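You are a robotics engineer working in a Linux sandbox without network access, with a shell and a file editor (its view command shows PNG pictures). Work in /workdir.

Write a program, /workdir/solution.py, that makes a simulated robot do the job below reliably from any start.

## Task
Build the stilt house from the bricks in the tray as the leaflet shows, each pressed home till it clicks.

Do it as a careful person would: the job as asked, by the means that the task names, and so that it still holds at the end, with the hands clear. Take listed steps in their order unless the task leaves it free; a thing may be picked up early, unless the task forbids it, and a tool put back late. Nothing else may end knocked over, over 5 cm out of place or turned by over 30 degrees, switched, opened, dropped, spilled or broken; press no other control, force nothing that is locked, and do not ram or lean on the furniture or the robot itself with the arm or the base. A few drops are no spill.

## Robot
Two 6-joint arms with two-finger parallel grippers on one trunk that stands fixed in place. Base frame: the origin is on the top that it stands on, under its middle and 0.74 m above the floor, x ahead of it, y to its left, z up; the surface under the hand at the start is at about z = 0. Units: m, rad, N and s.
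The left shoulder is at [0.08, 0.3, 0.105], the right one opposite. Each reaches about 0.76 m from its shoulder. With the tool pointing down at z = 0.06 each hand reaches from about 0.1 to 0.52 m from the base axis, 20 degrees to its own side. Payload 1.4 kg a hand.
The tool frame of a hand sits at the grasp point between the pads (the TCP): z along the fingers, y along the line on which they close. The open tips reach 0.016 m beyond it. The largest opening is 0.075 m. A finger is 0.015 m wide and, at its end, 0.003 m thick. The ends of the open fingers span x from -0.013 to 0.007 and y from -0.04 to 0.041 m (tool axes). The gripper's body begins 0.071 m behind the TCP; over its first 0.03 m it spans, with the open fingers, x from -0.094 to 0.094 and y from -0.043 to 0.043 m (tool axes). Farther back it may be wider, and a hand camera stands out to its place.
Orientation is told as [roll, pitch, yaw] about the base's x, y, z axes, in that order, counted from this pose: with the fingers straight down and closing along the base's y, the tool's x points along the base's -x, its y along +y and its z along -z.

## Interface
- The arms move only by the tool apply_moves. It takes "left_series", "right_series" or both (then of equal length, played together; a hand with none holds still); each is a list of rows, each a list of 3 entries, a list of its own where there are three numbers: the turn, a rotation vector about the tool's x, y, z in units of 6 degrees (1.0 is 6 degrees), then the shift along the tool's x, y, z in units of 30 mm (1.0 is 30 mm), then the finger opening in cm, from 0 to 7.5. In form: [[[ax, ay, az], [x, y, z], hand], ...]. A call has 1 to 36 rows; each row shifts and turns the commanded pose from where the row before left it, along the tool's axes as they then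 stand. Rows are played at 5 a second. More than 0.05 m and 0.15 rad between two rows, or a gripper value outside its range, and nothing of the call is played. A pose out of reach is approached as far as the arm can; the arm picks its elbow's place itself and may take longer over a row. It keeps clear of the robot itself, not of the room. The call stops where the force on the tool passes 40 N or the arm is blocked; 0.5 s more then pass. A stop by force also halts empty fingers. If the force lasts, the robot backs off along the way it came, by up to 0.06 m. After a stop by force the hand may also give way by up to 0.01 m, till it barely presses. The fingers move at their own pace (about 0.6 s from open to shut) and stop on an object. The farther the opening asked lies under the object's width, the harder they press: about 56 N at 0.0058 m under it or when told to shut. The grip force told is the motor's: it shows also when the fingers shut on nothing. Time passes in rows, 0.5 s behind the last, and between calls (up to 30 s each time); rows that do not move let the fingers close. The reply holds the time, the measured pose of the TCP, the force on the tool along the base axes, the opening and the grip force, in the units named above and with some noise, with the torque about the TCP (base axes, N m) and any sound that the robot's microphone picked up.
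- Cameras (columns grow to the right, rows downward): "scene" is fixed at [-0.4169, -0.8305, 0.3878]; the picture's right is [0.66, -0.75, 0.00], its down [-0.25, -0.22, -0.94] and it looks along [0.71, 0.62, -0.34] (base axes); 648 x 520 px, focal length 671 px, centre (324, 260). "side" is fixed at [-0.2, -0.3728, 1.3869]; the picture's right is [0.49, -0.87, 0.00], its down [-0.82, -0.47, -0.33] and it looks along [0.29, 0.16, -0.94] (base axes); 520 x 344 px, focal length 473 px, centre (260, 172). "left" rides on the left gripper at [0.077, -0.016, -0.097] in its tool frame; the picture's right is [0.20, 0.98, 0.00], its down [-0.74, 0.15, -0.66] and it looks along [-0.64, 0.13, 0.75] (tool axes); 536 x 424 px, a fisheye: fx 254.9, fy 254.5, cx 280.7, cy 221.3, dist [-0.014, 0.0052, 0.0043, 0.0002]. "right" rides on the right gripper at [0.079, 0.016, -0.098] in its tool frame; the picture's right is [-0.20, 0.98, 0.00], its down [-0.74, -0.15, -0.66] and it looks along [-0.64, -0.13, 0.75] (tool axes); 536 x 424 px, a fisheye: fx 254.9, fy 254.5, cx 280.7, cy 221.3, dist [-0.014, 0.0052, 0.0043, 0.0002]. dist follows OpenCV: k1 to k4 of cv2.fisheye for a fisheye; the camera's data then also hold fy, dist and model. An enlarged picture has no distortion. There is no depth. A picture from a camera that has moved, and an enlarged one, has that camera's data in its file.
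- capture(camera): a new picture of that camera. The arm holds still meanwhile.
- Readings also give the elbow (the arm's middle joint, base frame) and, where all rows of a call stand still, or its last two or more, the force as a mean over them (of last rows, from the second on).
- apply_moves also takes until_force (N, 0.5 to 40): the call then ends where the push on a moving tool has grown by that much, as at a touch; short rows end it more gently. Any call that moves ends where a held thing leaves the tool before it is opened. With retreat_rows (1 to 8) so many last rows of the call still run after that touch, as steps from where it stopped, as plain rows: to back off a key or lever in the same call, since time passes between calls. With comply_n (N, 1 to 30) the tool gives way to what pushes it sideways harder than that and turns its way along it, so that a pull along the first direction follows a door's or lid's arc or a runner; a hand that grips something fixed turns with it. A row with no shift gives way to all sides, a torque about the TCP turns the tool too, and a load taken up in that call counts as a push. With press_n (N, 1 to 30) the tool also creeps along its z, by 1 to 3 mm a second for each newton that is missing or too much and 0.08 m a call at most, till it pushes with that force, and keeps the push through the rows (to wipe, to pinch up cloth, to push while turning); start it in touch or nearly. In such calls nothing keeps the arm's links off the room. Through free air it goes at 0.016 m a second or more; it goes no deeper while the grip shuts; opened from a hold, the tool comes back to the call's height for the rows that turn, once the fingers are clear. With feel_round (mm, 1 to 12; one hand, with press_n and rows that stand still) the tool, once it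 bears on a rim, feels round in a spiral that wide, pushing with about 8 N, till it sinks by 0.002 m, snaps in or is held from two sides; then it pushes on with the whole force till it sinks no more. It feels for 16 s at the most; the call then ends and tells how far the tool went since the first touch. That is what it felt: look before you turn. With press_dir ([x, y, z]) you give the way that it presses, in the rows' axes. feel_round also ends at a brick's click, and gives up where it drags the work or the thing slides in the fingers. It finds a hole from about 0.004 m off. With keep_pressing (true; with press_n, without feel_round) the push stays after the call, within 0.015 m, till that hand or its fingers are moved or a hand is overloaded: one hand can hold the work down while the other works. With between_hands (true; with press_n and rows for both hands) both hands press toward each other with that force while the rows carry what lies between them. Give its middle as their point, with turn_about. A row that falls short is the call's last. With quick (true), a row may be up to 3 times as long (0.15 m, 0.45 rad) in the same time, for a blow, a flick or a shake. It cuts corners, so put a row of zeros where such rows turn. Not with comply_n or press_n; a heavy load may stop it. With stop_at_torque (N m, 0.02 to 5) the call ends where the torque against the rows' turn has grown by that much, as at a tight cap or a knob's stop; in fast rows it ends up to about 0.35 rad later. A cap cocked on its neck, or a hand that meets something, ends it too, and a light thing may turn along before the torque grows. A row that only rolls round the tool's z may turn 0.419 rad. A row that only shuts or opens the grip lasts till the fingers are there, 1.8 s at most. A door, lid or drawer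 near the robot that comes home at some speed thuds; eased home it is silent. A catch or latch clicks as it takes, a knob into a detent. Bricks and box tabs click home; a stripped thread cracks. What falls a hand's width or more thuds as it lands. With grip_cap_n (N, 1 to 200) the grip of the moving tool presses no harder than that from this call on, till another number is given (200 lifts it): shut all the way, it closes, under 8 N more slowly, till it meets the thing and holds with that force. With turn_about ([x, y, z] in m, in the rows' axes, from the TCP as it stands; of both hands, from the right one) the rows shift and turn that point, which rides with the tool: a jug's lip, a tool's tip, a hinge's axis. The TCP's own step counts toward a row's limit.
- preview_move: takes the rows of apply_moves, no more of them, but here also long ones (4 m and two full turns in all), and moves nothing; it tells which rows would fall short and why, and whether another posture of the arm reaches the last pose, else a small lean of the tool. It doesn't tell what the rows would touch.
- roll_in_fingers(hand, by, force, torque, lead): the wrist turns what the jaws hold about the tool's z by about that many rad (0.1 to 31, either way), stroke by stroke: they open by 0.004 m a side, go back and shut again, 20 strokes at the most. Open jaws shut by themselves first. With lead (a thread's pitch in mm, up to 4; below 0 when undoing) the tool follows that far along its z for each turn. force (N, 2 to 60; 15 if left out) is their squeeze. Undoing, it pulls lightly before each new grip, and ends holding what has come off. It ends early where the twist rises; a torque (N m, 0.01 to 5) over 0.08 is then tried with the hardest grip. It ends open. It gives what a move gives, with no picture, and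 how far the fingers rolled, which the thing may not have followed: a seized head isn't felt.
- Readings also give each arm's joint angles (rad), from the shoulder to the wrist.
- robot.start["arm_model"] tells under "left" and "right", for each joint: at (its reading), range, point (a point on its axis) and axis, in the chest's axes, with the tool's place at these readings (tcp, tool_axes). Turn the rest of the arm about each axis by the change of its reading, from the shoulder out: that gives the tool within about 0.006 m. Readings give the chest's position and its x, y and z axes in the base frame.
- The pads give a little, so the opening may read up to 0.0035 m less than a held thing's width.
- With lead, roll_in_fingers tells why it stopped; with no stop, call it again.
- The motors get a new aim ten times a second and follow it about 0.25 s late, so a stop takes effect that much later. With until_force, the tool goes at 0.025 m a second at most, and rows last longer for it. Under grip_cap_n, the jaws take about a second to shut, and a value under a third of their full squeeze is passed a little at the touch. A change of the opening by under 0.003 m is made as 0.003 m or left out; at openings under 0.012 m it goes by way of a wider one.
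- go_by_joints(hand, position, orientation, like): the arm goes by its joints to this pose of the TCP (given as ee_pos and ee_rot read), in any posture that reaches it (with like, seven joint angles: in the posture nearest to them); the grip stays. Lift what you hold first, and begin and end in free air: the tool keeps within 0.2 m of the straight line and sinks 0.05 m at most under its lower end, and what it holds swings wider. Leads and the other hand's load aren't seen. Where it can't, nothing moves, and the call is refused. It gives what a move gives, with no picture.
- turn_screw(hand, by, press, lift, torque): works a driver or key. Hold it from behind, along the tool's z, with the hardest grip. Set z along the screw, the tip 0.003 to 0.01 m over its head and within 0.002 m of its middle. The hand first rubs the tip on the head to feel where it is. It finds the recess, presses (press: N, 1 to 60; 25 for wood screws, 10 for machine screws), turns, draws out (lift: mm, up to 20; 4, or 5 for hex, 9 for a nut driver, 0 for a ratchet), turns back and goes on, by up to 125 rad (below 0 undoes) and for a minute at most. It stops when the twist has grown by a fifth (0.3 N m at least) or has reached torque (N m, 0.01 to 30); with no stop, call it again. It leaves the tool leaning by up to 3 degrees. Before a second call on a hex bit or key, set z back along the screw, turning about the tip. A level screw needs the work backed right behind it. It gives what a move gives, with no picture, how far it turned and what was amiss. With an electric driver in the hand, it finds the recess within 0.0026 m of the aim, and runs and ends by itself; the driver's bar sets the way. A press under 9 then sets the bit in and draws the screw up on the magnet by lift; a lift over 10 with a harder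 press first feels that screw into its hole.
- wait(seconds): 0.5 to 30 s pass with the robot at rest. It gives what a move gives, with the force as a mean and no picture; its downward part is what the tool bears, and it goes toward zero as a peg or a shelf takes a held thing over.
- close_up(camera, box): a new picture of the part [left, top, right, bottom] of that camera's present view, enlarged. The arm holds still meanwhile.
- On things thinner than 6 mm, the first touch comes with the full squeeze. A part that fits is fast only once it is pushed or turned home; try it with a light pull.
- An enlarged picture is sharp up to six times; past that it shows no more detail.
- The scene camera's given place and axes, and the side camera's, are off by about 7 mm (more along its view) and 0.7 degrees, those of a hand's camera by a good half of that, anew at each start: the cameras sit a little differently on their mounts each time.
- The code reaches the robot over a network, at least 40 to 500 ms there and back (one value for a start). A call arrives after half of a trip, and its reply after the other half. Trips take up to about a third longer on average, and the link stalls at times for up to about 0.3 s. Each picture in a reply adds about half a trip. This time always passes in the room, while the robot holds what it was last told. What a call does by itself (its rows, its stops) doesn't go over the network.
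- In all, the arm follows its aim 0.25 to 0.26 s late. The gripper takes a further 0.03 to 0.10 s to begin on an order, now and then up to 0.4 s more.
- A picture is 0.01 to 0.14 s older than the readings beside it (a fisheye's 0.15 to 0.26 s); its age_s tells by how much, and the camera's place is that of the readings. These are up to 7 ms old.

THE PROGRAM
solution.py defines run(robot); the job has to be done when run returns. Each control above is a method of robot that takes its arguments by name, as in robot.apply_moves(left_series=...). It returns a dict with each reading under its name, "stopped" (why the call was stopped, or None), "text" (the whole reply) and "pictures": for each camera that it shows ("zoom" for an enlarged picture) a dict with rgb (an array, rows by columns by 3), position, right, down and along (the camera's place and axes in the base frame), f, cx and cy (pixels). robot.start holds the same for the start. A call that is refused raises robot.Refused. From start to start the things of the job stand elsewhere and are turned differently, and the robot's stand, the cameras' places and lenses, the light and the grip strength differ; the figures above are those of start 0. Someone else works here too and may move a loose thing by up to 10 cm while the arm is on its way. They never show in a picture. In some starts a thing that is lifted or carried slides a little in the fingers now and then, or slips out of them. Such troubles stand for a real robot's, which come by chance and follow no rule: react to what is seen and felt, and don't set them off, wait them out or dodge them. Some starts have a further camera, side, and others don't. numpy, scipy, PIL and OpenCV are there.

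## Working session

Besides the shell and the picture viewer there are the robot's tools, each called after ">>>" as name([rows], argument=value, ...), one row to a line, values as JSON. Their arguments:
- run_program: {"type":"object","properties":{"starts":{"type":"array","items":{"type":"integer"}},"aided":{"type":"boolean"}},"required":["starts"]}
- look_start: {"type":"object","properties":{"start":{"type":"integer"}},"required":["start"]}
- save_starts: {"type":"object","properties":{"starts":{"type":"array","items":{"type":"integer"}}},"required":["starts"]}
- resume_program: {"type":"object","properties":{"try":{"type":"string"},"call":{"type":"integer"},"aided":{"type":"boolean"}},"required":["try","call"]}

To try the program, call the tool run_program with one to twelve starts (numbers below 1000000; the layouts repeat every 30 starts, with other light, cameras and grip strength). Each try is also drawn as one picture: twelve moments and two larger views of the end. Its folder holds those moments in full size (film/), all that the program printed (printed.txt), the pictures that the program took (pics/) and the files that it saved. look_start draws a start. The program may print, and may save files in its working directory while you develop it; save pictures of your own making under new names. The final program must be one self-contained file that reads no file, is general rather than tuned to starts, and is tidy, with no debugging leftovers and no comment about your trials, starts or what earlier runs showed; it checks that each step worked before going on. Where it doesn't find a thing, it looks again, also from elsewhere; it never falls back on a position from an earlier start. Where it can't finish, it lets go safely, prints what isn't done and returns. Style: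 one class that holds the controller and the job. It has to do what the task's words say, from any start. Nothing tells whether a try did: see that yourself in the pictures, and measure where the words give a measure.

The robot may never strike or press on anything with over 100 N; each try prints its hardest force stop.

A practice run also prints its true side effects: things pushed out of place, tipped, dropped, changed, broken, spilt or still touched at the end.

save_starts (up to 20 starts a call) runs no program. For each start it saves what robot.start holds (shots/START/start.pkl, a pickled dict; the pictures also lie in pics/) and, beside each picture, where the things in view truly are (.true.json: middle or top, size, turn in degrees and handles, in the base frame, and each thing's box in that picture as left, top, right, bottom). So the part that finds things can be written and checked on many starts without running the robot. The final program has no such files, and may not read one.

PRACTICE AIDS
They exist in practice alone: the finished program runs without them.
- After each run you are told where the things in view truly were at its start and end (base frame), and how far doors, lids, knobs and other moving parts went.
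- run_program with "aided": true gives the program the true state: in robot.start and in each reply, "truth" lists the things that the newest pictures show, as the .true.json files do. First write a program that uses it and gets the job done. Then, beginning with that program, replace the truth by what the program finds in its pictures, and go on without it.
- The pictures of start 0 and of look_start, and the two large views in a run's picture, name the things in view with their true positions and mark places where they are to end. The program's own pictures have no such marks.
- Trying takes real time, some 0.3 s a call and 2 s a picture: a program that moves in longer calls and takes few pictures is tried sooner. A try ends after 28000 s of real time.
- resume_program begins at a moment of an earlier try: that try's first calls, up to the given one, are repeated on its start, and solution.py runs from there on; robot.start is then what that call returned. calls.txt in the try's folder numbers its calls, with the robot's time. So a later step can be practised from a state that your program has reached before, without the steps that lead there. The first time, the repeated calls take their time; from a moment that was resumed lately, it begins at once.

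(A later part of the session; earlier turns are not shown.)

```bash
cd /workdir && cat job.py
```

```text
from plan import *

# Poses for looking round: bearing from the arm's foot (toward the middle), distance, height and outward lean.
SURVEY = [(-55, 0.2, 0.15, 0), (0, 0.2, 0.15, 0), (55, 0.2, 0.15, 0), (42, 0.3, 0.18, 15), (0, 0.3, 0.18, 15), (-45, 0.3, 0.18, 15)]
# Views of the base plate for learning an arm's errors: distance, roll, outward lean and sideward lean.
LESSONS = [(0.23, 0, 0, 0), (0.22, 70, 0, 0), (0.25, 20, 25, 15), (0.22, -70, 0, 0), (0.2, -15, -8, -12)]
# A turn of three joints that leaves the fingertips nearly where they are.
SWING = np.array([0.022, 0, 0, 0, 0.04, 0.045])
DROP = 0.022
ON_HOUSE = (0.004, 0.004, 0.03, 0.01, 0.01, 0.003)


class Builder(Planner):
    # ------------------------------------------------------------ getting about

    def polar(self, arm, degrees, distance, height, lean):
        turn = rz(arm.side * np.radians(degrees))
        return joints_for(arm, pose(turn @ ry(-np.radians(lean)) @ DOWN, foot(arm.side) + turn @ (distance, 0, height)))

    def travel(self, arm, goal):
        """Go to a posture through free air, over or round what stands in the way."""
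        solids, ends = self.things() + [(CLUTTER, EYE)], (arm.q, goal)
        need = min(0.009, *(self.room(arm, q, solids) for q in ends)) - 0.0015
        near = self.polar(arm, 0, 0.19, 0.17, 5)
        for rise, draw_in in ((0, 0), (0.025, 0), (0.05, 0), (0.08, 0), (0, 1), (0.04, 1), (0.12, 0), (0.08, 1)):
            a, b = ([self.above(arm, true_tool(arm.side, q, arm.errors), rise)] * bool(rise)
                    + [np.r_[q[0], near[1:5], q[5]]] * draw_in for q in ends)
            stops = [arm.q] + a + b[::-1] + [goal]
            ways = list(map(sweep, stops, stops[1:]))
            if all(self.room(arm, q, solids) > need for way in ways for q in way):
                return self.follow(arm, ways, hold=1)
        raise RuntimeError("there is no free way")

    def column(self, arm, T, aside=(0, 0, 0)):
        """Postures from T up to where the hand can travel; they give way to one side as they rise."""
        solids, way = self.things() + [(CLUTTER, EYE)], []
        for rise in np.arange(0, 0.17, 0.005):
            way.append(self.above(arm, shift(*np.multiply(aside, min(2.5, rise / DROP))) @ T, rise))
            if rise > DROP and self.room(arm, way[-1], solids) > 0.009:
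                break
        return np.array(way)

    def rise(self, arm, aside=(0, 0, 0)):
        self.follow(arm, [self.column(arm, self.tool(arm), aside)], pace=0.5, hold=1)

    def park(self, arm):
        goal = self.polar(arm, *SURVEY[0])
        if np.abs(goal - arm.q).max() > 0.2:
            self.travel(arm, goal)

    def use(self, arm):
        """Get the other arm out of this one's way."""
        self.park(self.left if arm is self.right else self.right)

    def viewpoint(self, arm, point, distance, roll=0, lean=0, sideward=0):
        """A posture from which the camera sees a point clear of the fingers, as near to the asked one as can be."""
        solids = self.things() + [(CLUTTER, EYE)]
        for away in distance + np.arange(0, 0.25, 0.04):
            for more in sorted(range(-24, 46, 6), key=abs):
                R = rz(bearing(arm, point)) @ ry(-np.radians(lean + more)) @ rx(np.radians(sideward)) @ rz(np.radians(roll)) @ DOWN
                q = self.posture(arm, pose(R, point - R @ (away * np.array([-0.29, 0, 0.957]) + arm.mount[:3, 3])))
                if q is not None and self.room(arm, q, solids, 0.03) > 0.02:
                    return q
        raise RuntimeError("a place can't be seen")

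    def way_down(self, arm, T):
        """How to come down to T with nothing brushed and every joint kept running: a sideward start and a swing."""
        goal, top, solids = self.above(arm, T, 0), self.above(arm, T, DROP), self.things()
        ways = []
        for turn in heading(self.base) + np.arange(8) * np.pi / 4:
            aside = 0.005 * rz(turn)[:, 0]
            for sign in (1, -1):
                swing = self.above(arm, shift(*aside) @ T, DROP) - top + sign * SWING
                rooms = [self.room(arm, self.stage(goal, top, swing, f), solids, 0.003) for f in (0, 0.3, 0.6, 0.78)]
                merit = np.minimum(np.abs(top + swing - goal) / 0.025, 1).sum() + 1000 * sum(rooms) + 3000 * min(0, *rooms)
                ways.append(NS(aside=aside, swing=swing, merit=merit))
        return max(ways, key=lambda way: way.merit)

    def stage(self, goal, top, swing, done):
        return goal + (top - goal) * (1 - done) + swing * max(0, 1 - 1.15 * done)

    def descend(self, arm, T, down):
        """Come down to T in one even move, in which friction holds each joint back by a known amount."""
        down.goal, top = self.above(arm, T, 0), self.above(arm, T, DROP)
        self.follow(arm, [line(arm.side, arm.q, top + down.swing)], pace=0.6)
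        down.run = down.goal - top - down.swing
        down.joints = (down.run > 0).astype(int), range(6)
        arm.lean = arm.lag[down.joints]
        self.play(arm, [self.stage(down.goal, top, down.swing, done) + arm.lean * (1 if done else 0.7)
                        for done in (0, 0.3, 0.6, 0.82, 0.95, 1, 1)])

    def learn_lag(self, arm, down, gain, touched=False):
        reached = forward(arm.side, arm.q)
        if touched:
            reached[2, 3] = forward(arm.side, down.goal)[2, 3]
        log('      lag', 'T' if touched else 'F', (down.goal - backward(arm.side, reached)) * 1e3, 'was', arm.lean * 1e3, 'run', (down.run * 1e3).round())
        arm.lag[down.joints] = np.clip(arm.lag[down.joints] + gain * (down.goal - backward(arm.side, reached)), -0.04, 0.04)

    # ------------------------------------------------------------ getting ready

    def tour(self, arm):
        self.use(arm)
        arm.opening = 0
        for stop in SURVEY:
            self.travel(arm, self.polar(arm, *stop))
            yield

    def sight_base(self, arm):
        """Find the bare base plate from here: the view and the fit, or None."""
        wide = self.snapshot(arm)
        for _, rough in green_patches(wide)[:2]:
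            view = self.look(arm, rough[:3, 3], 0.115) or wide
            for outline, guess in green_patches(view)[:1]:
                guess = fit_outline(view, SHAPES["green"], outline, guess)
                fit = self.fit(view, self.built[:1], guess, [0.04] * 3 + [0.01] * 3, 0.005, depths=(-0.03, -0.015, 0, 0.015, 0.03))
                log('   sight %.2f' % fit.score, (fit.T[:3, 3] * 1e3).round(), gap(guess, fit.T) * 1e3)
                overlay('sight', fit)
                if fit.score > 0.38:
                    return view, fit

    def learn_arm(self, arm, point):
        """Learn an arm's errors from views of the base plate, which lies near a point."""
        base, opening = self.base, 0.075
        for lesson in LESSONS if arm is self.right else LESSONS[::2]:
            arm.opening = opening
            self.travel(arm, self.viewpoint(arm, point, *lesson))
            sight = self.sight_base(arm)
            if not sight:
                continue
            view, fit = sight
            if base is None or arm is self.right and norm((fit.T - base)[:2, 3]) > 0.025:
                base, arm.sightings = pose(rz(heading(fit.T)), (*fit.T[:2, 3], TRAY)), []
            T = min(alike(SHAPES["green"], fit.T), key=lambda T: norm(gap(base, T)[:3]))
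            arm.sightings.append((view.q, inverse(view.camera) @ T))
            base = self.calibrate(arm, base, 0.05 if arm is self.right else 1e-4)
            point = base[:3, 3]
        log('errors', arm.name, len(arm.sightings), (arm.errors * 1e3).round(1), base[:3, 3] * 1e3)
        if arm is self.right:
            self.base = base

    def get_ready(self):
        pictures = []
        for arm in self.arms[::-1]:
            self.park(arm)
        for arm in self.arms:
            score = self.find_mount(arm)
            log('mount %.2f' % score, gap(arm.told_mount, arm.mount) * 1e3)
            views = [self.snapshot(arm) for _ in self.tour(arm)]
            pictures += [(arm, view.picture) for view in views]
            if self.base is None:
                seen = [guess[:3, 3] for view in views for _, guess in green_patches(view)[:1]]
                point = min(seen, key=lambda p: sum(min(norm(p - other), 0.05) for other in seen))
            else:
                point = self.base[:3, 3]
            self.learn_arm(arm, point)
            self.park(arm)
        self.tray = find_tray([self.view_of(*picture) for picture in pictures], self.base[:3, 3])
        log('tray', self.tray[:2, 3] * 1e3, np.degrees(heading(self.tray)))
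        for arm in self.arms[::-1]:
            for _ in self.tour(arm):
                self.scan(arm)
        log('parts', [(p.kind, *(p.T[:2, 3] * 1e3).round().astype(int).tolist(), round(float(p.score), 2), round(float(p.T[2, 2]))) for p in self.parts])
        self.choose_front()

    # ------------------------------------------------------------ taking and setting down

    def locate(self, arm, part, reach):
        """Find a loose part exactly from close by."""
        rest = pose(part.T[:3, :3], (0, 0, part.T[2, 3] - apply(part.T, part.shape.corners)[:, 2].min()))
        guess = part.T @ inverse(rest)
        view = self.look(arm, apply(part.T, part.shape.centre), norm(part.shape.half) + reach + 0.018)
        fit = self.fit(view, [(part.shape, rest)], guess, (0.002, 0.002, 0.1, 0.02, 0.02, 0.002), reach,
                       np.radians((-5, 0, 5)), self.house() + self.loose(part)) if view else NS(score=0)
        if fit.score < 0.25:
            log('   lost %.2f' % fit.score)
            self.parts = [other for other in self.parts if other is not part]
            raise RuntimeError(f"the {part.kind} part isn't where it was")
        log('   locate %.2f' % fit.score, gap(guess, fit.T) * 1e3)
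        overlay('locate', fit)
        upright = part.T[2, 2] > 0.9
        part.T = levelled(fit.T @ rest) if upright else fit.T @ rest

    def take(self, plan):
        arm, part, grip = plan.arm, plan.part, plan.grip
        self.use(arm)
        arm.opening = plan.opening
        self.travel(arm, self.column(arm, part.T @ grip.T)[-1])
        self.scan(arm, 0.3)
        if not any(other is part for other in self.parts):
            raise RuntimeError(f"the {part.kind} part has gone")
        self.locate(arm, part, 0.014)
        how = self.way_to_take(arm, part, grip)
        if not how:
            raise RuntimeError(f"the {part.kind} part can't be taken that way")
        arm.opening = how.opening
        self.follow(arm, [line(arm.side, arm.q, self.above(arm, part.T @ grip.T, DROP))], pace=0.6, hold=1)
        self.locate(arm, part, 0.004)
        down = self.way_down(arm, part.T @ grip.T)
        for _ in range(3):
            self.descend(arm, part.T @ grip.T, down)
            self.learn_lag(arm, down, 0.6)
            off = gap(self.tool(arm), part.T @ grip.T)
            log('   at grip', off * 1e3)
            if abs(off[5]) < 0.0012 and abs(off[3]) < 0.002:
                break
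        self.grip(arm, 0)
        log('   width %.1f of %.1f' % (arm.width * 1e3, grip.width * 1e3), self.reply[arm.name + '_grasp_force'])
        if abs(arm.width + 0.001 - grip.width) > 0.003:
            self.grip(arm, how.opening)
            raise RuntimeError(f"the {part.kind} part isn't between the fingers")
        taken = nudge(off * (0, 1, 0, 1, 0, 1)) @ inverse(grip.T)
        arm.held = NS(kind=part.kind, shape=part.shape, T=taken, taken=taken, width=grip.width, deeper=0)
        self.parts = [other for other in self.parts if other is not part]
        self.rise(arm)

    def check_held(self, arm, view):
        """Find how the held part sits in the fingers."""
        held = arm.held
        if abs(arm.width + 0.001 - held.width) > 0.003:
            raise RuntimeError(f"the {held.kind} part has slipped out")
        pieces, prior = [(held.shape, held.taken)], view.tool
        fit = self.fit(view, pieces, prior, (0.004, 0.1, 0.006, 0.01, 0.002, 0.01), 0.008, others=self.house())
        if fit.score < 0.2:
            raise RuntimeError(f"the {held.kind} part can't be seen in the fingers")
        slid = gap(prior, fit.T)
        if abs(slid[1]) < 0.05:
            fit.T = refine([(fit.patch, fit.edges)], fit.T, prior, (0.001, 0.001, 0.002, 0.01, 0.002, 0.01), (2, 2)).T
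        held.T = inverse(view.tool) @ fit.T @ held.taken
        ray = apply(held.T, held.shape.centre) - arm.mount[:3, 3]
        held.T = shift(*ray / ray[2] * held.deeper) @ held.T
        fit.slid = np.r_[slid[:3], gap(prior, fit.T)[3:]]
        return fit

    def set_down(self, plan):
        arm, held = plan.arm, plan.arm.held
        self.travel(arm, self.column(arm, plan.spot @ inverse(held.T))[-1])
        fit = self.check_held(arm, self.look(arm, apply(self.tool(arm) @ held.T, held.shape.centre), 0.07))
        log('   held %.2f' % fit.score, fit.slid * 1e3)
        T = shift(z=-0.0005) @ plan.spot @ inverse(held.T)
        self.descend(arm, T, self.way_down(arm, T))
        self.grip(arm, plan.release)
        plan.part.T, arm.held = plan.spot, None
        self.parts.append(plan.part)
        self.rise(arm)

    # ------------------------------------------------------------ building

    def fit_house(self, view, centre, radius, reach, others=()):
        """Find the house round a point of it; tells whether it is there."""
        for turns, wide in (((0,), reach), (np.radians(np.arange(-12, 13, 3)), 0.025)):
            fit = self.fit(view, self.built, levelled(self.base), ON_HOUSE, wide, turns, others, centre, radius)
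            if fit.score > 0.33:
                break
        fit.moved = gap(self.base, fit.T)[2:] * 1e3
        if fit.score > 0.27:
            self.base = fit.T
        return fit

    def measure(self, arm, place, reach=0.004):
        """The turn and shift by which the held part is off its place, from one picture of it and the house."""
        held = arm.held
        centre = (apply(self.base @ place, (0, 0, 0)) + apply(self.tool(arm) @ held.T, held.shape.centre)) / 2
        radius = max(0.06, norm(held.shape.half) + 0.025)
        view = self.look(arm, centre, radius + 0.008)
        part = self.check_held(arm, view)
        house = self.fit_house(view, centre, radius, reach, [(held.shape, view.tool @ held.T)])
        overlay('measure', part, house)
        if house.score <= 0.27:
            raise RuntimeError("the house isn't where it was")
        off = gap(self.base @ place, view.tool @ held.T)
        log('   measure %.2f %.2f' % (part.score, house.score), 'off', off * 1e3, 'slid', part.slid[[1, 3, 4, 5]] * 1e3, 'house', house.moved)
        return off

    def press(self, arm, seat, turn=(0, 0, 0), rows=5):
        """Press down on a seat while the tool turns about it; tells whether something clicked."""
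        start, seat = forward(arm.side, arm.q), inverse(self.tool(arm)) @ seat
        postures = [backward(arm.side, start @ seat @ pose(rotation(np.multiply(turn, min(1, i / rows)))) @ inverse(seat))
                    for i in range(rows + 9)]
        if arm.command is None:
            arm.command = arm.q
        self.play(arm, postures, press_n=30, press_dir=(-seat[:3, 2]).tolist())
        log('   press', np.multiply(turn, 1e3), self.reply.get('heard'), self.reply[arm.name + '_ft_force'], self.reply['stopped'])
        return "click" in (self.reply.get("heard") or "")

    def bearing_point(self, shape, place):
        """The middle of the studs that a part at its place sits on, in its frame."""
        studs = np.vstack([apply(inverse(place) @ T, np.c_[s.studs, np.full(len(s.studs), s.height)]) for s, T in self.built])
        return studs[(np.abs(studs) < (*shape.half, 0.001)).all(1)].mean(0)

    def press_with_tips(self, arm, shape, way, point):
        """Press a part that sits on its studs with the fingertips, over a point of it."""
        R = way.grip.T[:3, :3]
        top = (0.003, 0, 0.0175) if shape is SHAPES["red"] else (*(shape.studs.mean(0) if shape.slope else point[:2]), shape.height + STUD_HEIGHT)
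        T = self.base @ way.place @ pose(R, top - TIP * R[:, 2]) @ shift(z=-0.003)
        self.grip(arm, 0 if shape.window and abs(R[1, 1]) > 0.5 else 0.013)
        self.descend(arm, T, self.way_down(arm, T))
        clicked = self.press(arm, self.base @ way.place @ shift(*top))
        self.rise(arm)
        return clicked

    def inspect(self, arm, shape, place):
        """How far a part that has been let go is off its place."""
        centre, radius = apply(self.base @ place, shape.centre), max(0.06, norm(shape.half) + 0.025)
        view = self.look(arm, centre, radius + 0.015)
        house = self.fit_house(view, centre, radius, 0.007)
        fit = self.fit(view, [(shape, EYE)], self.base @ place, (0.01, 0.01, 0.005, 0.001, 0.001, 0.003), 0.004, others=self.house()[:-1])
        log('   inspect %.2f %.2f' % (fit.score, house.score), gap(self.base @ place, fit.T) * 1e3, 'house', house.moved)
        overlay('inspect', fit, house)

    def set_in(self, way):
        arm, held = way.arm, way.arm.held
        point = self.bearing_point(held.shape, way.place)

        def tool_at(height):
            return self.base @ way.place @ shift(z=height) @ inverse(held.T)

        down = self.way_down(arm, tool_at(0.0023))
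        self.travel(arm, self.column(arm, tool_at(0.0023), down.aside)[-1])
        self.measure(arm, way.place, 0.012)
        self.descend(arm, tool_at(0.008), down)
        self.learn_lag(arm, down, 0.6)
        self.measure(arm, way.place)
        clicked, span = False, norm(held.shape.studs).max()
        for _ in range(12):
            self.descend(arm, tool_at(0.0023), down)
            off = self.measure(arm, way.place)
            self.learn_lag(arm, down, 0.5, off[5] < 0.005)
            if off[5] < 0.003 or norm(off[3:5]) + abs(off[2]) * span < 0.0009:
                lever = point - inverse(held.T)[:3, 3]
                clicked = self.press(arm, self.base @ way.place, 4 * np.cross((0, 0, 1), lever))
                off = self.measure(arm, way.place)
                if clicked or off[5] < 0.0027:
                    break
                if off[5] > 0.0033:
                    held.deeper += off[5] - 0.0043
        else:
            raise RuntimeError(f"the {held.kind} part doesn't go in")
        for _ in range(3):
            if not clicked:
                tilt = off[:3] * (1, 1, 0)
                clicked = self.press(arm, self.base @ way.place, -tilt * (1 + 0.03 / norm(tilt)), 10)
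                off = self.measure(arm, way.place)
        self.resync(arm)
        self.play(arm, [joints_for(arm, tool_at(0))] * 2)
        self.grip(arm, way.opening)
        arm.held = None
        self.built.append((held.shape, way.place))
        self.rise(arm)
        self.inspect(arm, held.shape, way.place)
        for _ in range(2):
            if not clicked:
                clicked = self.press_with_tips(arm, held.shape, way, point)
                self.inspect(arm, held.shape, way.place)
        self.base = levelled(self.base)
        log('SET', held.kind, clicked)
        return clicked

    def plan_step(self, kind, place):
        ways = self.ways_in(self.right, kind, place, self.built, self.base, self.loose())
        parts = [part for part in self.parts if part.kind == kind]
        plans = [self.plan_direct(parts, ways)]
        if not plans[0]:
            plans = [self.plan_move(part, ways) for part in parts if part.T[2, 2] > 0.9]
        return min(filter(None, plans), key=lambda plan: plan.cost, default=None)

    def recover(self):
        for arm in self.arms:
            if arm.held and abs(arm.width + 0.001 - arm.held.width) > 0.003:
                arm.held = None
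            if self.room(arm, arm.q, [(CLUTTER, EYE)] + self.house()) < 0.006:
                self.rise(arm)
            if arm.held:
                raise SystemExit

    def add(self, kind, place):
        count = len(self.built)
        for _ in range(4):
            try:
                plan = self.plan_step(kind, place)
                log('PLAN', kind, plan and (plan.arm.name, 'direct' if plan.way else plan.spot[:2, 3] * 1e3, plan.part.T[:2, 3] * 1e3, round(plan.cost, 1), 'lean %.0f' % np.degrees(np.arccos(-plan.grip.T[2, 2]))))
                if not plan:
                    for arm in self.arms[::-1]:
                        for _ in self.tour(arm):
                            self.scan(arm)
                    continue
                self.take(plan)
                if plan.way:
                    return self.set_in(plan.way)
                self.set_down(plan)
            except (RuntimeError, self.robot.Refused) as trouble:
                log('TROUBLE', trouble, self.reply['stopped'])
                self.recover()
        return False

    def build(self):
        self.get_ready()
        self.go_on()

    def go_on(self):
        for kind, place in HOUSE[len(self.built) - 1:]:
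            log('STEP', len(self.built), self)
            count = len(self.built)
            self.add(kind, place)
            if len(self.built) == count:
                break
        for arm in self.arms:
            self.park(arm)
```

```bash
cd /workdir && cat see.py plan.py; sed -n 212,252p geo.py; cat devlog.py devrun.py dev.py lg.sh sh.py rec.py
```

```text
from body import *

KINDS = list(SHAPES)
# The house as the leaflet shows it, step by step: kind, the middle's column and row on the base
# (columns from the left, rows from the back), the height in plates and the quarter turns.
STEPS = [("brown", 1.5, 0.5, 0, 0), ("brown", 5.5, 0.5, 0, 0), ("brown", 1.5, 4.5, 0, 0), ("brown", 5.5, 4.5, 0, 0),
         ("beige", 2, 2.5, 3, 1), ("beige", 5, 2.5, 3, 1),
         ("white", 3.5, 0, 4, 0), ("white", 3.5, 3, 4, 0),
         ("yellow", 1, 1.5, 4, 1), ("yellow", 6, 1.5, 4, 1),
         ("red", 2, 1.5, 10, 2), ("red", 5, 1.5, 10, 0),
         ("black", 3.5, 1.5, 13, 1), ("grey", 3.5, 6.5, 0, 3), ("blue", 6.5, 6.5, 0, 0)]
HOUSE = [(kind, pose(rz(turns * np.pi / 2), ((column - 3.5) * PITCH, (3.5 - row) * PITCH, (1 + level) * PLATE)))
         for kind, column, row, level, turns in STEPS]


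class Seer(Controller):
    def __init__(self, robot):
        super().__init__(robot)
        self.base = self.tray = None
        self.built = [(SHAPES["green"], EYE)]
        self.parts = []

    def snapshot(self, arm):
        return self.view_of(arm, self.robot.capture(camera=arm.name)["pictures"][arm.name])

    def floor(self, point):
        """The height of the tray or the table at a point."""
        return TRAY if (np.abs(apply(inverse(self.tray), point)[:2]) < TRAY_HALF).all() else 0.0

    def house(self):
        return [] if self.base is None else placed(self.built, self.base)

    def loose(self, but=None):
        return [(part.shape, part.T) for part in self.parts if part is not but]

    def missing(self, kind):
        wanted = [k for k, _ in HOUSE[len(self.built) - 1:]].count(kind)
        return wanted - [part.kind for part in self.parts].count(kind)

    def scan(self, arm, farthest=0.42):
        """Look round from here: forget the loose parts that have gone and find those that are not known."""
        view = self.snapshot(arm)
        free = usable(view, self.house() + ROBOT + [(LEAFLET, self.tray)])
        names = colour_names(view, free)

        def share(part):
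            """How much of a part is in view, and how much of that has its colour."""
            away = norm(part.T[:3, 3] - view.camera[:3, 3])
            nearer = [(shape, T) for shape, T in self.loose(part) if norm(T[:3, 3] - view.camera[:3, 3]) < away]
            area = cover(view, [(part.shape, part.T)]) > 0
            seen = names[area & (free > cover(view, nearer))] == KINDS.index(part.kind)
            return len(seen) / (area.sum() + 1) * (away < farthest), seen.sum() / (len(seen) + 1)

        def stays(part):
            seen, same = share(part)
            return seen < 0.6 or same > 0.2 or self.fit(view, [(part.shape, EYE)], part.T, LYING, 0.014).score > 0.3

        self.parts = list(filter(stays, self.parts))
        for kind in ("red", "blue", "yellow", "brown", "black", "grey", "beige", "white"):
            shape, mask = SHAPES[kind], (names == KINDS.index(kind)) & (free > 0)
            for _ in range(8):
                known = cv2.dilate(cover(view, self.loose()), np.ones((7, 7), np.uint8))
                outlines = blobs(mask & (known == 0), 120)
                if not outlines:
                    break
                blob = cv2.fillPoly(0 * free, outlines[:1], 1) > 0
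                centre = on_level(view, np.argwhere(blob).mean(0)[::-1], TRAY + 0.6 * shape.height)[0]
                size = blob.sum() / (cover(view, [(shape, shift(*centre[:2]))]).sum() + 1)
                spread = norm(on_level(view, outlines[0], centre[2]) - centre).max() - norm(shape.half)
                part = None
                if 0.3 < size < 4 and spread < 0.07 and norm(centre - view.camera[:3, 3]) < farthest:
                    part = self.identify(arm, view, kind, centre, 0.012 + np.clip(max(spread, 0.03 - 0.04 * size), 0, 0.03))
                part and log('      blob',kind,(centre*1e3).round(),'size %.2f spread %.3f'%(size,spread),part and ('%.2f'%part.score,part.T[2,2].round(1),np.round(share(part),2)))
                if part and part.score > 0.25 and share(part)[0] > 0.6 and share(part)[1] > 0.4:
                    self.parts = [p for p in self.parts if norm(p.T[:3, 3] - part.T[:3, 3]) > 0.014] + [part]
                else:
                    mask &= ~blob

    def identify(self, arm, view, kind, centre, reach):
        """The likeliest pose of a part of this kind near a point."""
        shape, fits = SHAPES[kind], []
        view = self.look(arm, centre, norm(shape.half) + reach + 0.015) or view
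        for rest in shape.rests:
            turns = np.arange(0, 2 * np.pi / (1 if fits else shape.turns), np.radians(9))
            fits.append((self.fit(view, [(shape, rest)], shift(*centre[:2], self.floor(centre)), LYING, reach, turns,
                                  self.house() + self.loose()), rest))
            if fits[0][0].score > 0.4 or self.missing(kind) <= 0:
                break
        fit, rest = max(fits, key=lambda f: (f[0].score - 0.18) * f[0].count)
        return NS(kind=kind, shape=shape, T=fit.T @ rest, score=fit.score)

LYING = (0.004, 0.004, 0.1, 0.03, 0.03, 0.002)
from see import *

TABLE = box((-1, 2), (-2, 2), (-0.1, 0))
TRAY_FLOOR = box(*np.outer(TRAY_HALF, (-1, 1)), (0, TRAY))
# Loose parts may stand anywhere below this; hands travel above it.
CLUTTER = box((-1, 2), (-2, 2), (-0.1, 0.046))


def hand_pose(point, low, turn, lean):
    """The tool's pose with its pads over a point and its tips at a height, leaning toward its camera."""
    R = rz(turn) @ ry(-lean) @ DOWN
    tip = np.r_[point[:2] + 0.005 * R[:2, 2], low + 0.0065 * abs(np.sin(lean))]
    return pose(R, tip - TIP * R[:, 2])


def building_grips(kind):
    """The ways to hold a part while it is pressed home: the tool's pose in its frame, the width and a cost."""
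    shape, grips = SHAPES[kind], []

    def add(across, x, low, cost, leans=(0, 14), width=None):
        for turn in (0, np.pi):
            for lean in leans:
                T = hand_pose(np.array([x, 0]), low, turn + np.pi / 2 * (across == "x"), np.radians(lean))
                grips.append(NS(T=T, width=width or 2 * shape.half[int(across == "y")], cost=cost + abs(lean) / 30,
                                on_studs=bool(width)))

    if kind in ("brown", "blue"):
        for across in "xy":
            add(across, 0, 0.007, 0, (0, 14, 27))
    elif kind == "grey":
        add("y", -0.003, 0.006, 0)
        add("y", 0.002, 0.006, 0, (27,))
    elif kind == "red":
        add("y", 0.003, 0.003, 0)
    elif shape.window:
        add("y", 0, shape.height - 0.01, 0)
        add("x", 0, shape.height - 0.012, 0.8)
    else:
        add("y", 0, 0.0015, 0)
        add("y", 0, PLATE + 0.001, 1.5, (0,), 2 * (shape.studs[-1, 1] + STUD_RADIUS))
    return grips


def carrying_grips(part):
    """The ways to take up a part as it lies, in the same form."""
    shape, grips = part.shape, []
    centre, corners = apply(part.T, shape.centre), apply(part.T, shape.corners)
    floor, top = corners[:, 2].min(), corners[:, 2].max() - STUD_HEIGHT * (part.T[2, 2] > 0.9)
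    low = floor + max(0.0015, (top - floor - 0.011) * (0.3 if shape.slope else 1))
    for axis in (0, 1):
        if abs(part.T[2, axis]) > 0.2 or shape.half[axis] > 0.033:
            continue
        turn = np.arctan2(part.T[1, axis], part.T[0, axis]) - np.pi / 2
        way = rz(turn)[:, 0]
        room = np.ptp(corners @ way) / 2 - 0.011
        for along in (a for a in (0, 0.005, -0.005, 0.018, -0.018, 0.034, -0.034) if abs(a) <= max(room, 0)):
            for lean in (0, 15, -15, 30, -25, 44):
                for flip in (0, np.pi):
                    T = hand_pose(centre + along * way, 0.0015 + floor if shape.slope and axis == 0 else low, turn + flip, np.radians(lean))
                    cost = 25 * abs(along) + abs(lean) / 40 + 0.3 * (shape.half[axis] > 0.03) + 0.5 * (shape.slope and axis == 0)
                    grips.append(NS(T=inverse(part.T) @ T, width=2 * shape.half[axis], cost=cost, on_studs=False))
    return sorted(grips, key=lambda grip: grip.cost)


def alike(shape, T):
    """The poses of a shape that can't be told from T."""
    return [T @ pose(rz(2 * np.pi * k / shape.turns)) for k in range(shape.turns)]


def bearing(arm, point):
    """The direction of a point from an arm's foot."""
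    return np.arctan2(*(point - foot(arm.side))[1::-1])


class Planner(Seer):
    # ------------------------------------------------------------ planning

    def fixtures(self):
        return ROBOT + [(shape, self.tray) for shape in RIMS + [LEAFLET] if self.tray is not None]

    def things(self, but=None):
        """All that a hand has to keep clear of, except the table and the tray's floor."""
        return self.fixtures() + self.house() + self.loose(but)

    def posture(self, arm, T, room=0.05):
        """The posture for a tool pose if the arm has room to spare there."""
        if joint_room(backward(arm.side, T)) > room - 0.2:
            q = joints_for(arm, T)
            if joint_room(q) > room:
                return q

    def above(self, arm, T, rise):
        """The posture with the tool raised over T; it leans outward where the wrist can't keep it as it is."""
        T, tilt = shift(z=rise) @ T, rotation(-0.015 * rz(bearing(arm, T[:3, 3]))[:, 1])
        for _ in range(50):
            q = self.posture(arm, T, 0.03)
            if q is not None:
                return q
            T = pose(tilt @ T[:3, :3], T[:3, 3])
        raise RuntimeError("a place is out of reach")

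    def hand_at(self, arm, T, opening):
        """Balls that stand for the hand."""
        return moved_balls(T, arm.points[:, :4] + np.outer(arm.points[:, 4], (0, opening / 2, 0, 0)))

    def room(self, arm, q, solids, enough=0.015):
        """How far the hand and what it holds are from solids at a posture."""
        tool, held = true_tool(arm.side, q, arm.errors), arm.held
        balls = self.hand_at(arm, tool, held.width if held else max(arm.width, arm.opening))
        if held:
            balls = np.vstack([balls, moved_balls(tool @ held.T, outline_points(held.shape))])
        return clearance(balls, solids, enough)

    def reach(self, arm, T, width, solids, gaps):
        """How the empty hand can be at T round a thing of this width: the opening and a cost, or None."""
        q = self.posture(arm, T)
        if q is None or self.posture(arm, shift(z=0.008) @ T, 0.03) is None:
            return None
        if clearance(self.hand_at(arm, T, width), solids + [(TABLE, EYE), (TRAY_FLOOR, self.tray)], 0.004) < 0.0007:
            return None
        gaps = np.minimum(gaps, (0.075 - width) / 2)
        rooms = [min(g, clearance(self.hand_at(arm, T, width + 2 * g), solids, 0.006)) for g in gaps]
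        best = int(np.argmax(rooms))
        if rooms[best] < 0.0009:
            return None
        return NS(opening=width + 2 * gaps[best], cost=0.003 / rooms[best] + 0.08 / joint_room(q) + 0.2 * abs(q[5]))

    def ways_in(self, arm, kind, place, built, base, others):
        """The good grips with which an arm can set a part into its place, each with the part's pose there."""
        ways, house = [], placed(built, base)
        for grip in building_grips(kind):
            for T in alike(SHAPES[kind], place):
                tool = base @ T @ grip.T
                how = self.reach(arm, tool, grip.width, self.fixtures() + house + others,
                                 (0.0017,) if grip.on_studs else (0.005, 0.0035, 0.002))
                if how:
                    eye = inverse(tool @ arm.mount)
                    points = apply(eye @ base @ T, SHAPES[kind].corners)
                    blind = np.any([hidden(shape, eye @ P, points) for shape, P in house], 0).mean()
                    cost = grip.cost + how.cost + 4 * blind + 10 * (blind > 0.5)
                    ways.append(NS(arm=arm, grip=grip, place=T, opening=how.opening, cost=cost))
        ways.sort(key=lambda way: way.cost)
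        return [way for way in ways if way.cost < ways[0].cost + 1.5]

    def choose_front(self):
        """Turn the plan on the square base so that every step is within easy reach."""
        def cost(base):
            built, total = self.built[:1], 0
            for kind, place in HOUSE:
                ways = self.ways_in(self.right, kind, place, built, base, [])
                total, built = total + (ways[0].cost if ways else 30), built + [(SHAPES[kind], place)]
            return total

        self.base = min(alike(SHAPES["green"], self.base), key=cost)

    def way_to_take(self, arm, part, grip, T=None):
        gaps = (0.004, 0.003) if grip.on_studs else (0.007, 0.005, 0.0035, 0.0025)
        return self.reach(arm, (part.T if T is None else T) @ grip.T, grip.width, self.things(part), gaps)

    def plan_direct(self, parts, ways):
        """The best part to take and set in at once: the part, the way in and the opening for taking it."""
        plans = []
        for part in parts:
            for way in ways if part.T[2, 2] > 0.9 else ():
                how = self.way_to_take(way.arm, part, way.grip)
                if how:
                    plans.append(NS(part=part, arm=way.arm, grip=way.grip, way=way, opening=how.opening, cost=way.cost + how.cost))
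        return min(plans, key=lambda plan: plan.cost, default=None)

    def free_spots(self, part):
        """Points in and before the tray where a part has room, the roomiest and nearest first."""
        solids, spots = self.things(part), []
        for point in apply(self.tray, [(x, y, 0) for x in np.arange(-0.25, 0.12, 0.02) for y in np.arange(-0.35, 0.36, 0.02)]):
            point[2] = self.floor(point)
            room = clearance(np.array([np.r_[point[:2], point[2] + 0.002, 0]]), solids, 0.09)
            room = min(room, clearance(np.array([np.r_[point[:2], TRAY + 0.002, 0.025]]), self.house(), 0.09))
            if room > part.shape.half.min() + 0.008 and point[0] > 0.11:
                spots.append((norm(point - part.T[:3, 3]) * 2 - 20 * min(room - norm(part.shape.half), 0.02) + 0.3 * (point[2] == 0), point))
        return [point for _, point in sorted(spots, key=lambda spot: spot[0])]

    def plan_move(self, part, ways):
        """How to set a part down elsewhere, so that one of these ways in can take it from there."""
        takes = []
        for arm in self.arms:
            found = ((grip, self.way_to_take(arm, part, grip)) for grip in carrying_grips(part))
            takes += [(arm, grip, how) for grip, how in islice(((g, h) for g, h in found if h), 8)]
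        takes.sort(key=lambda take: take[1].cost + take[2].cost + 0.5 * (take[0] is self.left))
        outline, solids, plans = outline_points(part.shape), self.things(part), []
        for point in self.free_spots(part) if takes else ():
            for turn in np.arange(0, 2 * np.pi, np.pi / 6):
                T = pose(rz(turn), point)
                usable_takes = [t for t in takes if joint_room(backward(t[0].side, T @ t[1].T)) > 0.05]
                if not usable_takes or ways and not any(joint_room(backward(w.arm.side, T @ w.grip.T)) > 0.1 for w in ways):
                    continue
                if clearance(moved_balls(T, outline), solids) < 0.009:
                    continue
                after = [w.cost + h.cost for w in ways[:4] for h in [self.way_to_take(w.arm, part, w.grip, T)] if h] if ways else [0]
                for arm, grip, how in usable_takes if after else ():
                    there = self.way_to_take(arm, part, grip, T)
                    if there:
                        cost = grip.cost + how.cost + there.cost + min(after) + 0.5 * (arm is self.left)
                        plans.append(NS(part=part, arm=arm, grip=grip, way=None, opening=how.opening, spot=T, release=there.opening, cost=cost))
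                        break
            if len(plans) > 15:
                break
        return min(plans, key=lambda plan: plan.cost, default=None)


def finger_solids(width, grow=0.001):
    """Convex pieces that hold the fingers and the gripper's body, in the tool frame."""
    pieces = [[(x, y, z) for x in (0.008, -0.096) for y in (-0.045, 0.045) for z in (-0.056, -0.2)]]
    for side in (1, -1):
        for pair in zip(FINGER_CUTS, FINGER_CUTS[1:]):
            pieces.append([(x, side * (width / 2 + y), z + grow) for z, front, back, thick in pair
                           for x in (front + grow, back - grow) for y in (-grow, thick + grow)])
    return [solid(corners) for corners in pieces]


def hand_points(side):
    """Points that stand for a hand: x, y, z in the tool frame, a radius, and the finger (1, -1 or 0) that carries each."""
    points = []
    for z in np.r_[np.arange(0.016, -0.015, -0.003), np.arange(-0.02, -0.063, -0.007)]:
        front, back, thick = (np.interp(-z, -FINGER_CUTS[:, 0], column) for column in FINGER_CUTS.T[1:])
        xs = np.linspace(back, front, int((front - back) / (0.003 + 0.15 * (TIP - z))) + 2)
        points += [(x, finger * y, z, 0.04 * max(0, -z), finger) for x in xs for y in (0, thick) for finger in (1, -1)]
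    points += [(x, y, -0.062, 0.01, 0) for x in np.linspace(-0.088, 0, 6) for y in np.linspace(-0.04, 0.04, 6)]
    points += [(x, y, -0.08, 0.016, 0) for x in (-0.08, -0.044, -0.008) for y in (-0.03, 0, 0.03)]
    points += [(0.081, 0.016 * side, -0.101, 0.023, 0), (0.05, 0.012 * side, -0.11, 0.012, 0), (0.025, 0.008 * side, -0.118, 0.012, 0)]
    return np.array(points + [(-0.044, 0, z, 0.045, 0) for z in (-0.115, -0.145, -0.175)])


def outline_points(shape):
    """Points with no radius on a shape's edges."""
    return np.pad(np.vstack([shape.corners, shape.edges[~shape.edges[:, 6:].any(1), :3][::4]]), ((0, 0), (0, 1)))


def moved_balls(T, balls):
    return np.c_[apply(T, balls[:, :3]), balls[:, 3]]


def clearance(balls, solids, enough=0.02):
    """How far balls (x, y, z, radius) stay from (shape, pose) solids, up to what is enough."""
    radii = balls[:, 3:]
    low, high, least = (balls[:, :3] - radii).min(0), (balls[:, :3] + radii).max(0), enough
    for shape, T in solids:
        corners = apply(T, shape.corners)
        start, end = corners.min(0) - least, corners.max(0) + least
"""development-only logging; build.py drops every line that holds log( or overlay("""
import time, pickle
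H = dict(file=None, robot=None, draw=None)
def log(*a):
    if H['file']:
        r = H['robot']
        if a[0] == 'STEP':
            pickle.dump({k: v for k, v in a[2].__dict__.items() if k != 'robot'}, open('state_%d.pkl' % r.n, 'wb')); a = a[:2]
        print('%4d %4.0f %3.0f' % (r.n, r.clock, time.process_time()), *a, file=H['file'], flush=True)
def overlay(name, *fits):
    if H['draw']: H['draw']('%04d_%s' % (H['robot'].n, name), *fits)
def restore(c, path):
    import geo
    c.__dict__.update(pickle.load(open(path, 'rb')))
    same = lambda s: next(t for t in geo.SHAPES.values() if t.edges.shape == s.edges.shape and (t.edges == s.edges).all())
    c.built = [(same(s), T) for s, T in c.built]
    for p in c.parts: p.shape = geo.SHAPES[p.kind]
    return c
import sys; sys.path.insert(0,'/workdir')
import os; os.environ['OMP_NUM_THREADS']=os.environ['OPENBLAS_NUM_THREADS']='1'
from job import *; import dev, devlog, traceback
cv2.setNumThreads(1)
RESUME=None
def run(robot):
    r=dev.Rec(robot); devlog.H.update(file=dev.LOG,robot=r,draw=dev.overlay)
    try:
        if RESUME:
            c=Builder.__new__(Builder); c.robot=r; devlog.restore(c,'/workdir/runs/%s/state_%d.pkl'%RESUME).go_on()
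        else: Builder(r).build()
    except BaseException: log(traceback.format_exc())
    log('END')
"""development-only helpers: logging, recording, overlays"""
import time,pickle,os,traceback
from dbg import *
np.set_printoptions(precision=2,suppress=True,linewidth=220)
LOG=open('log.txt','w')
def log(*a): print(*a,file=LOG,flush=True)
class Rec:
    def __init__(s,robot):
        s._r=robot; s.start=robot.start; s.Refused=robot.Refused; s.n=0; s.f=open('rec.pkl','wb'); s.truth={}; s.clock=0
        pickle.dump(robot.start,s.f)
    def __getattr__(s,name):
        def f(**k):
            s.n+=1
            try: r=getattr(s._r,name)(**k)
            except s.Refused as e:
                log('REFUSED',name,e); pickle.dump((name,k,str(e)),s.f); raise
            c=dict(r)
            if 'pictures' in r: c['pictures']={a:dict(p,rgb=cv2.imencode('.png',p['rgb'])[1]) for a,p in r['pictures'].items()}
            pickle.dump((name,k,c),s.f); s.f.flush(); s.last=r; s.clock=r.get('clock',s.clock)
            return r
        return f
def overlay(name,*fits):
    ims=[cv2.resize(dots(show(f.patch,2),f.patch,f.edges,f.T,merits=f.merits),(500,500),interpolation=cv2.INTER_AREA) for f in fits if f.count]
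    if ims: cv2.imwrite(name+'.jpg',np.hstack(ims))
#!/bin/bash
# lg.sh run [pattern] : compact log
cut -c1-${W:-190} /workdir/runs/$1/log.txt | grep -v "${X:-blob\|locate\|at grip\|width\| lag \|sight}" | sed 's/array(//g; s/np.float64//g; s/\[ */[/g; s/  */ /g' | grep "${2:-.}"
"""sh.py run n1 n2 ... : recorded pictures (numbers) or overlay files (names) side by side -> v/a.jpg"""
from rec import *; import sys,glob
run=sys.argv[1]; start,calls=load(run); ims=[]
for a in sys.argv[2:]:
    if a.isdigit():
        im=gam(pic(calls,int(a))['rgb'],.65); im=cv2.resize(im,(int(500*im.shape[1]/im.shape[0]),500)); cv2.putText(im,a,(4,20),0,.7,(0,255,255),2)
    else: im=cv2.imread(glob.glob(f'/workdir/runs/{run}/*{a[1:]}_*.jpg')[0])
    ims.append(im)
rows=[[]]
for im in ims:
    if sum(i.shape[1] for i in rows[-1])+im.shape[1]>1650: rows.append([])
    rows[-1].append(im)
rows=[np.hstack(r) for r in rows]; W=max(r.shape[1] for r in rows)
cv2.imwrite('/workdir/v/a.jpg',np.vstack([np.pad(r,((0,0),(0,W-r.shape[1]),(0,0))) for r in rows]))
from body import *
import pickle
def load(run):
    f=open(f'/workdir/runs/{run}/rec.pkl','rb'); start=pickle.load(f); out=[]
    while True:
        try: out.append(pickle.load(f))
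        except EOFError: return start,out
def commands(start,calls,name='right'):
    side=1 if name=='right' else -1; T=read_tool(start,name); out=[]
    for i,(c,k,r) in enumerate(calls):
        if c=='go_by_joints' and k['hand']==name: o=k['orientation']; T=pose(rz(o[2])@ry(o[1])@rx(o[0])@DOWN,k['position'])
        elif c=='apply_moves' and name+'_series' in k:
            for w,p,g in k[name+'_series']: T=T@nudge(np.r_[np.radians(6)*np.array(w),.03*np.array(p)])
        else: continue
        if isinstance(r,dict): out.append((i+1,backward(side,T),backward(side,read_tool(r,name)),r))
    return out
def pic(calls,n):
    p=dict(next(iter(calls[n-1][2]['pictures'].values()))); p['rgb']=cv2.imdecode(p['rgb'],1); return p
def gam(rgb,g=.7): return (255*(rgb[...,::-1]/255.)**g).astype('uint8')
```

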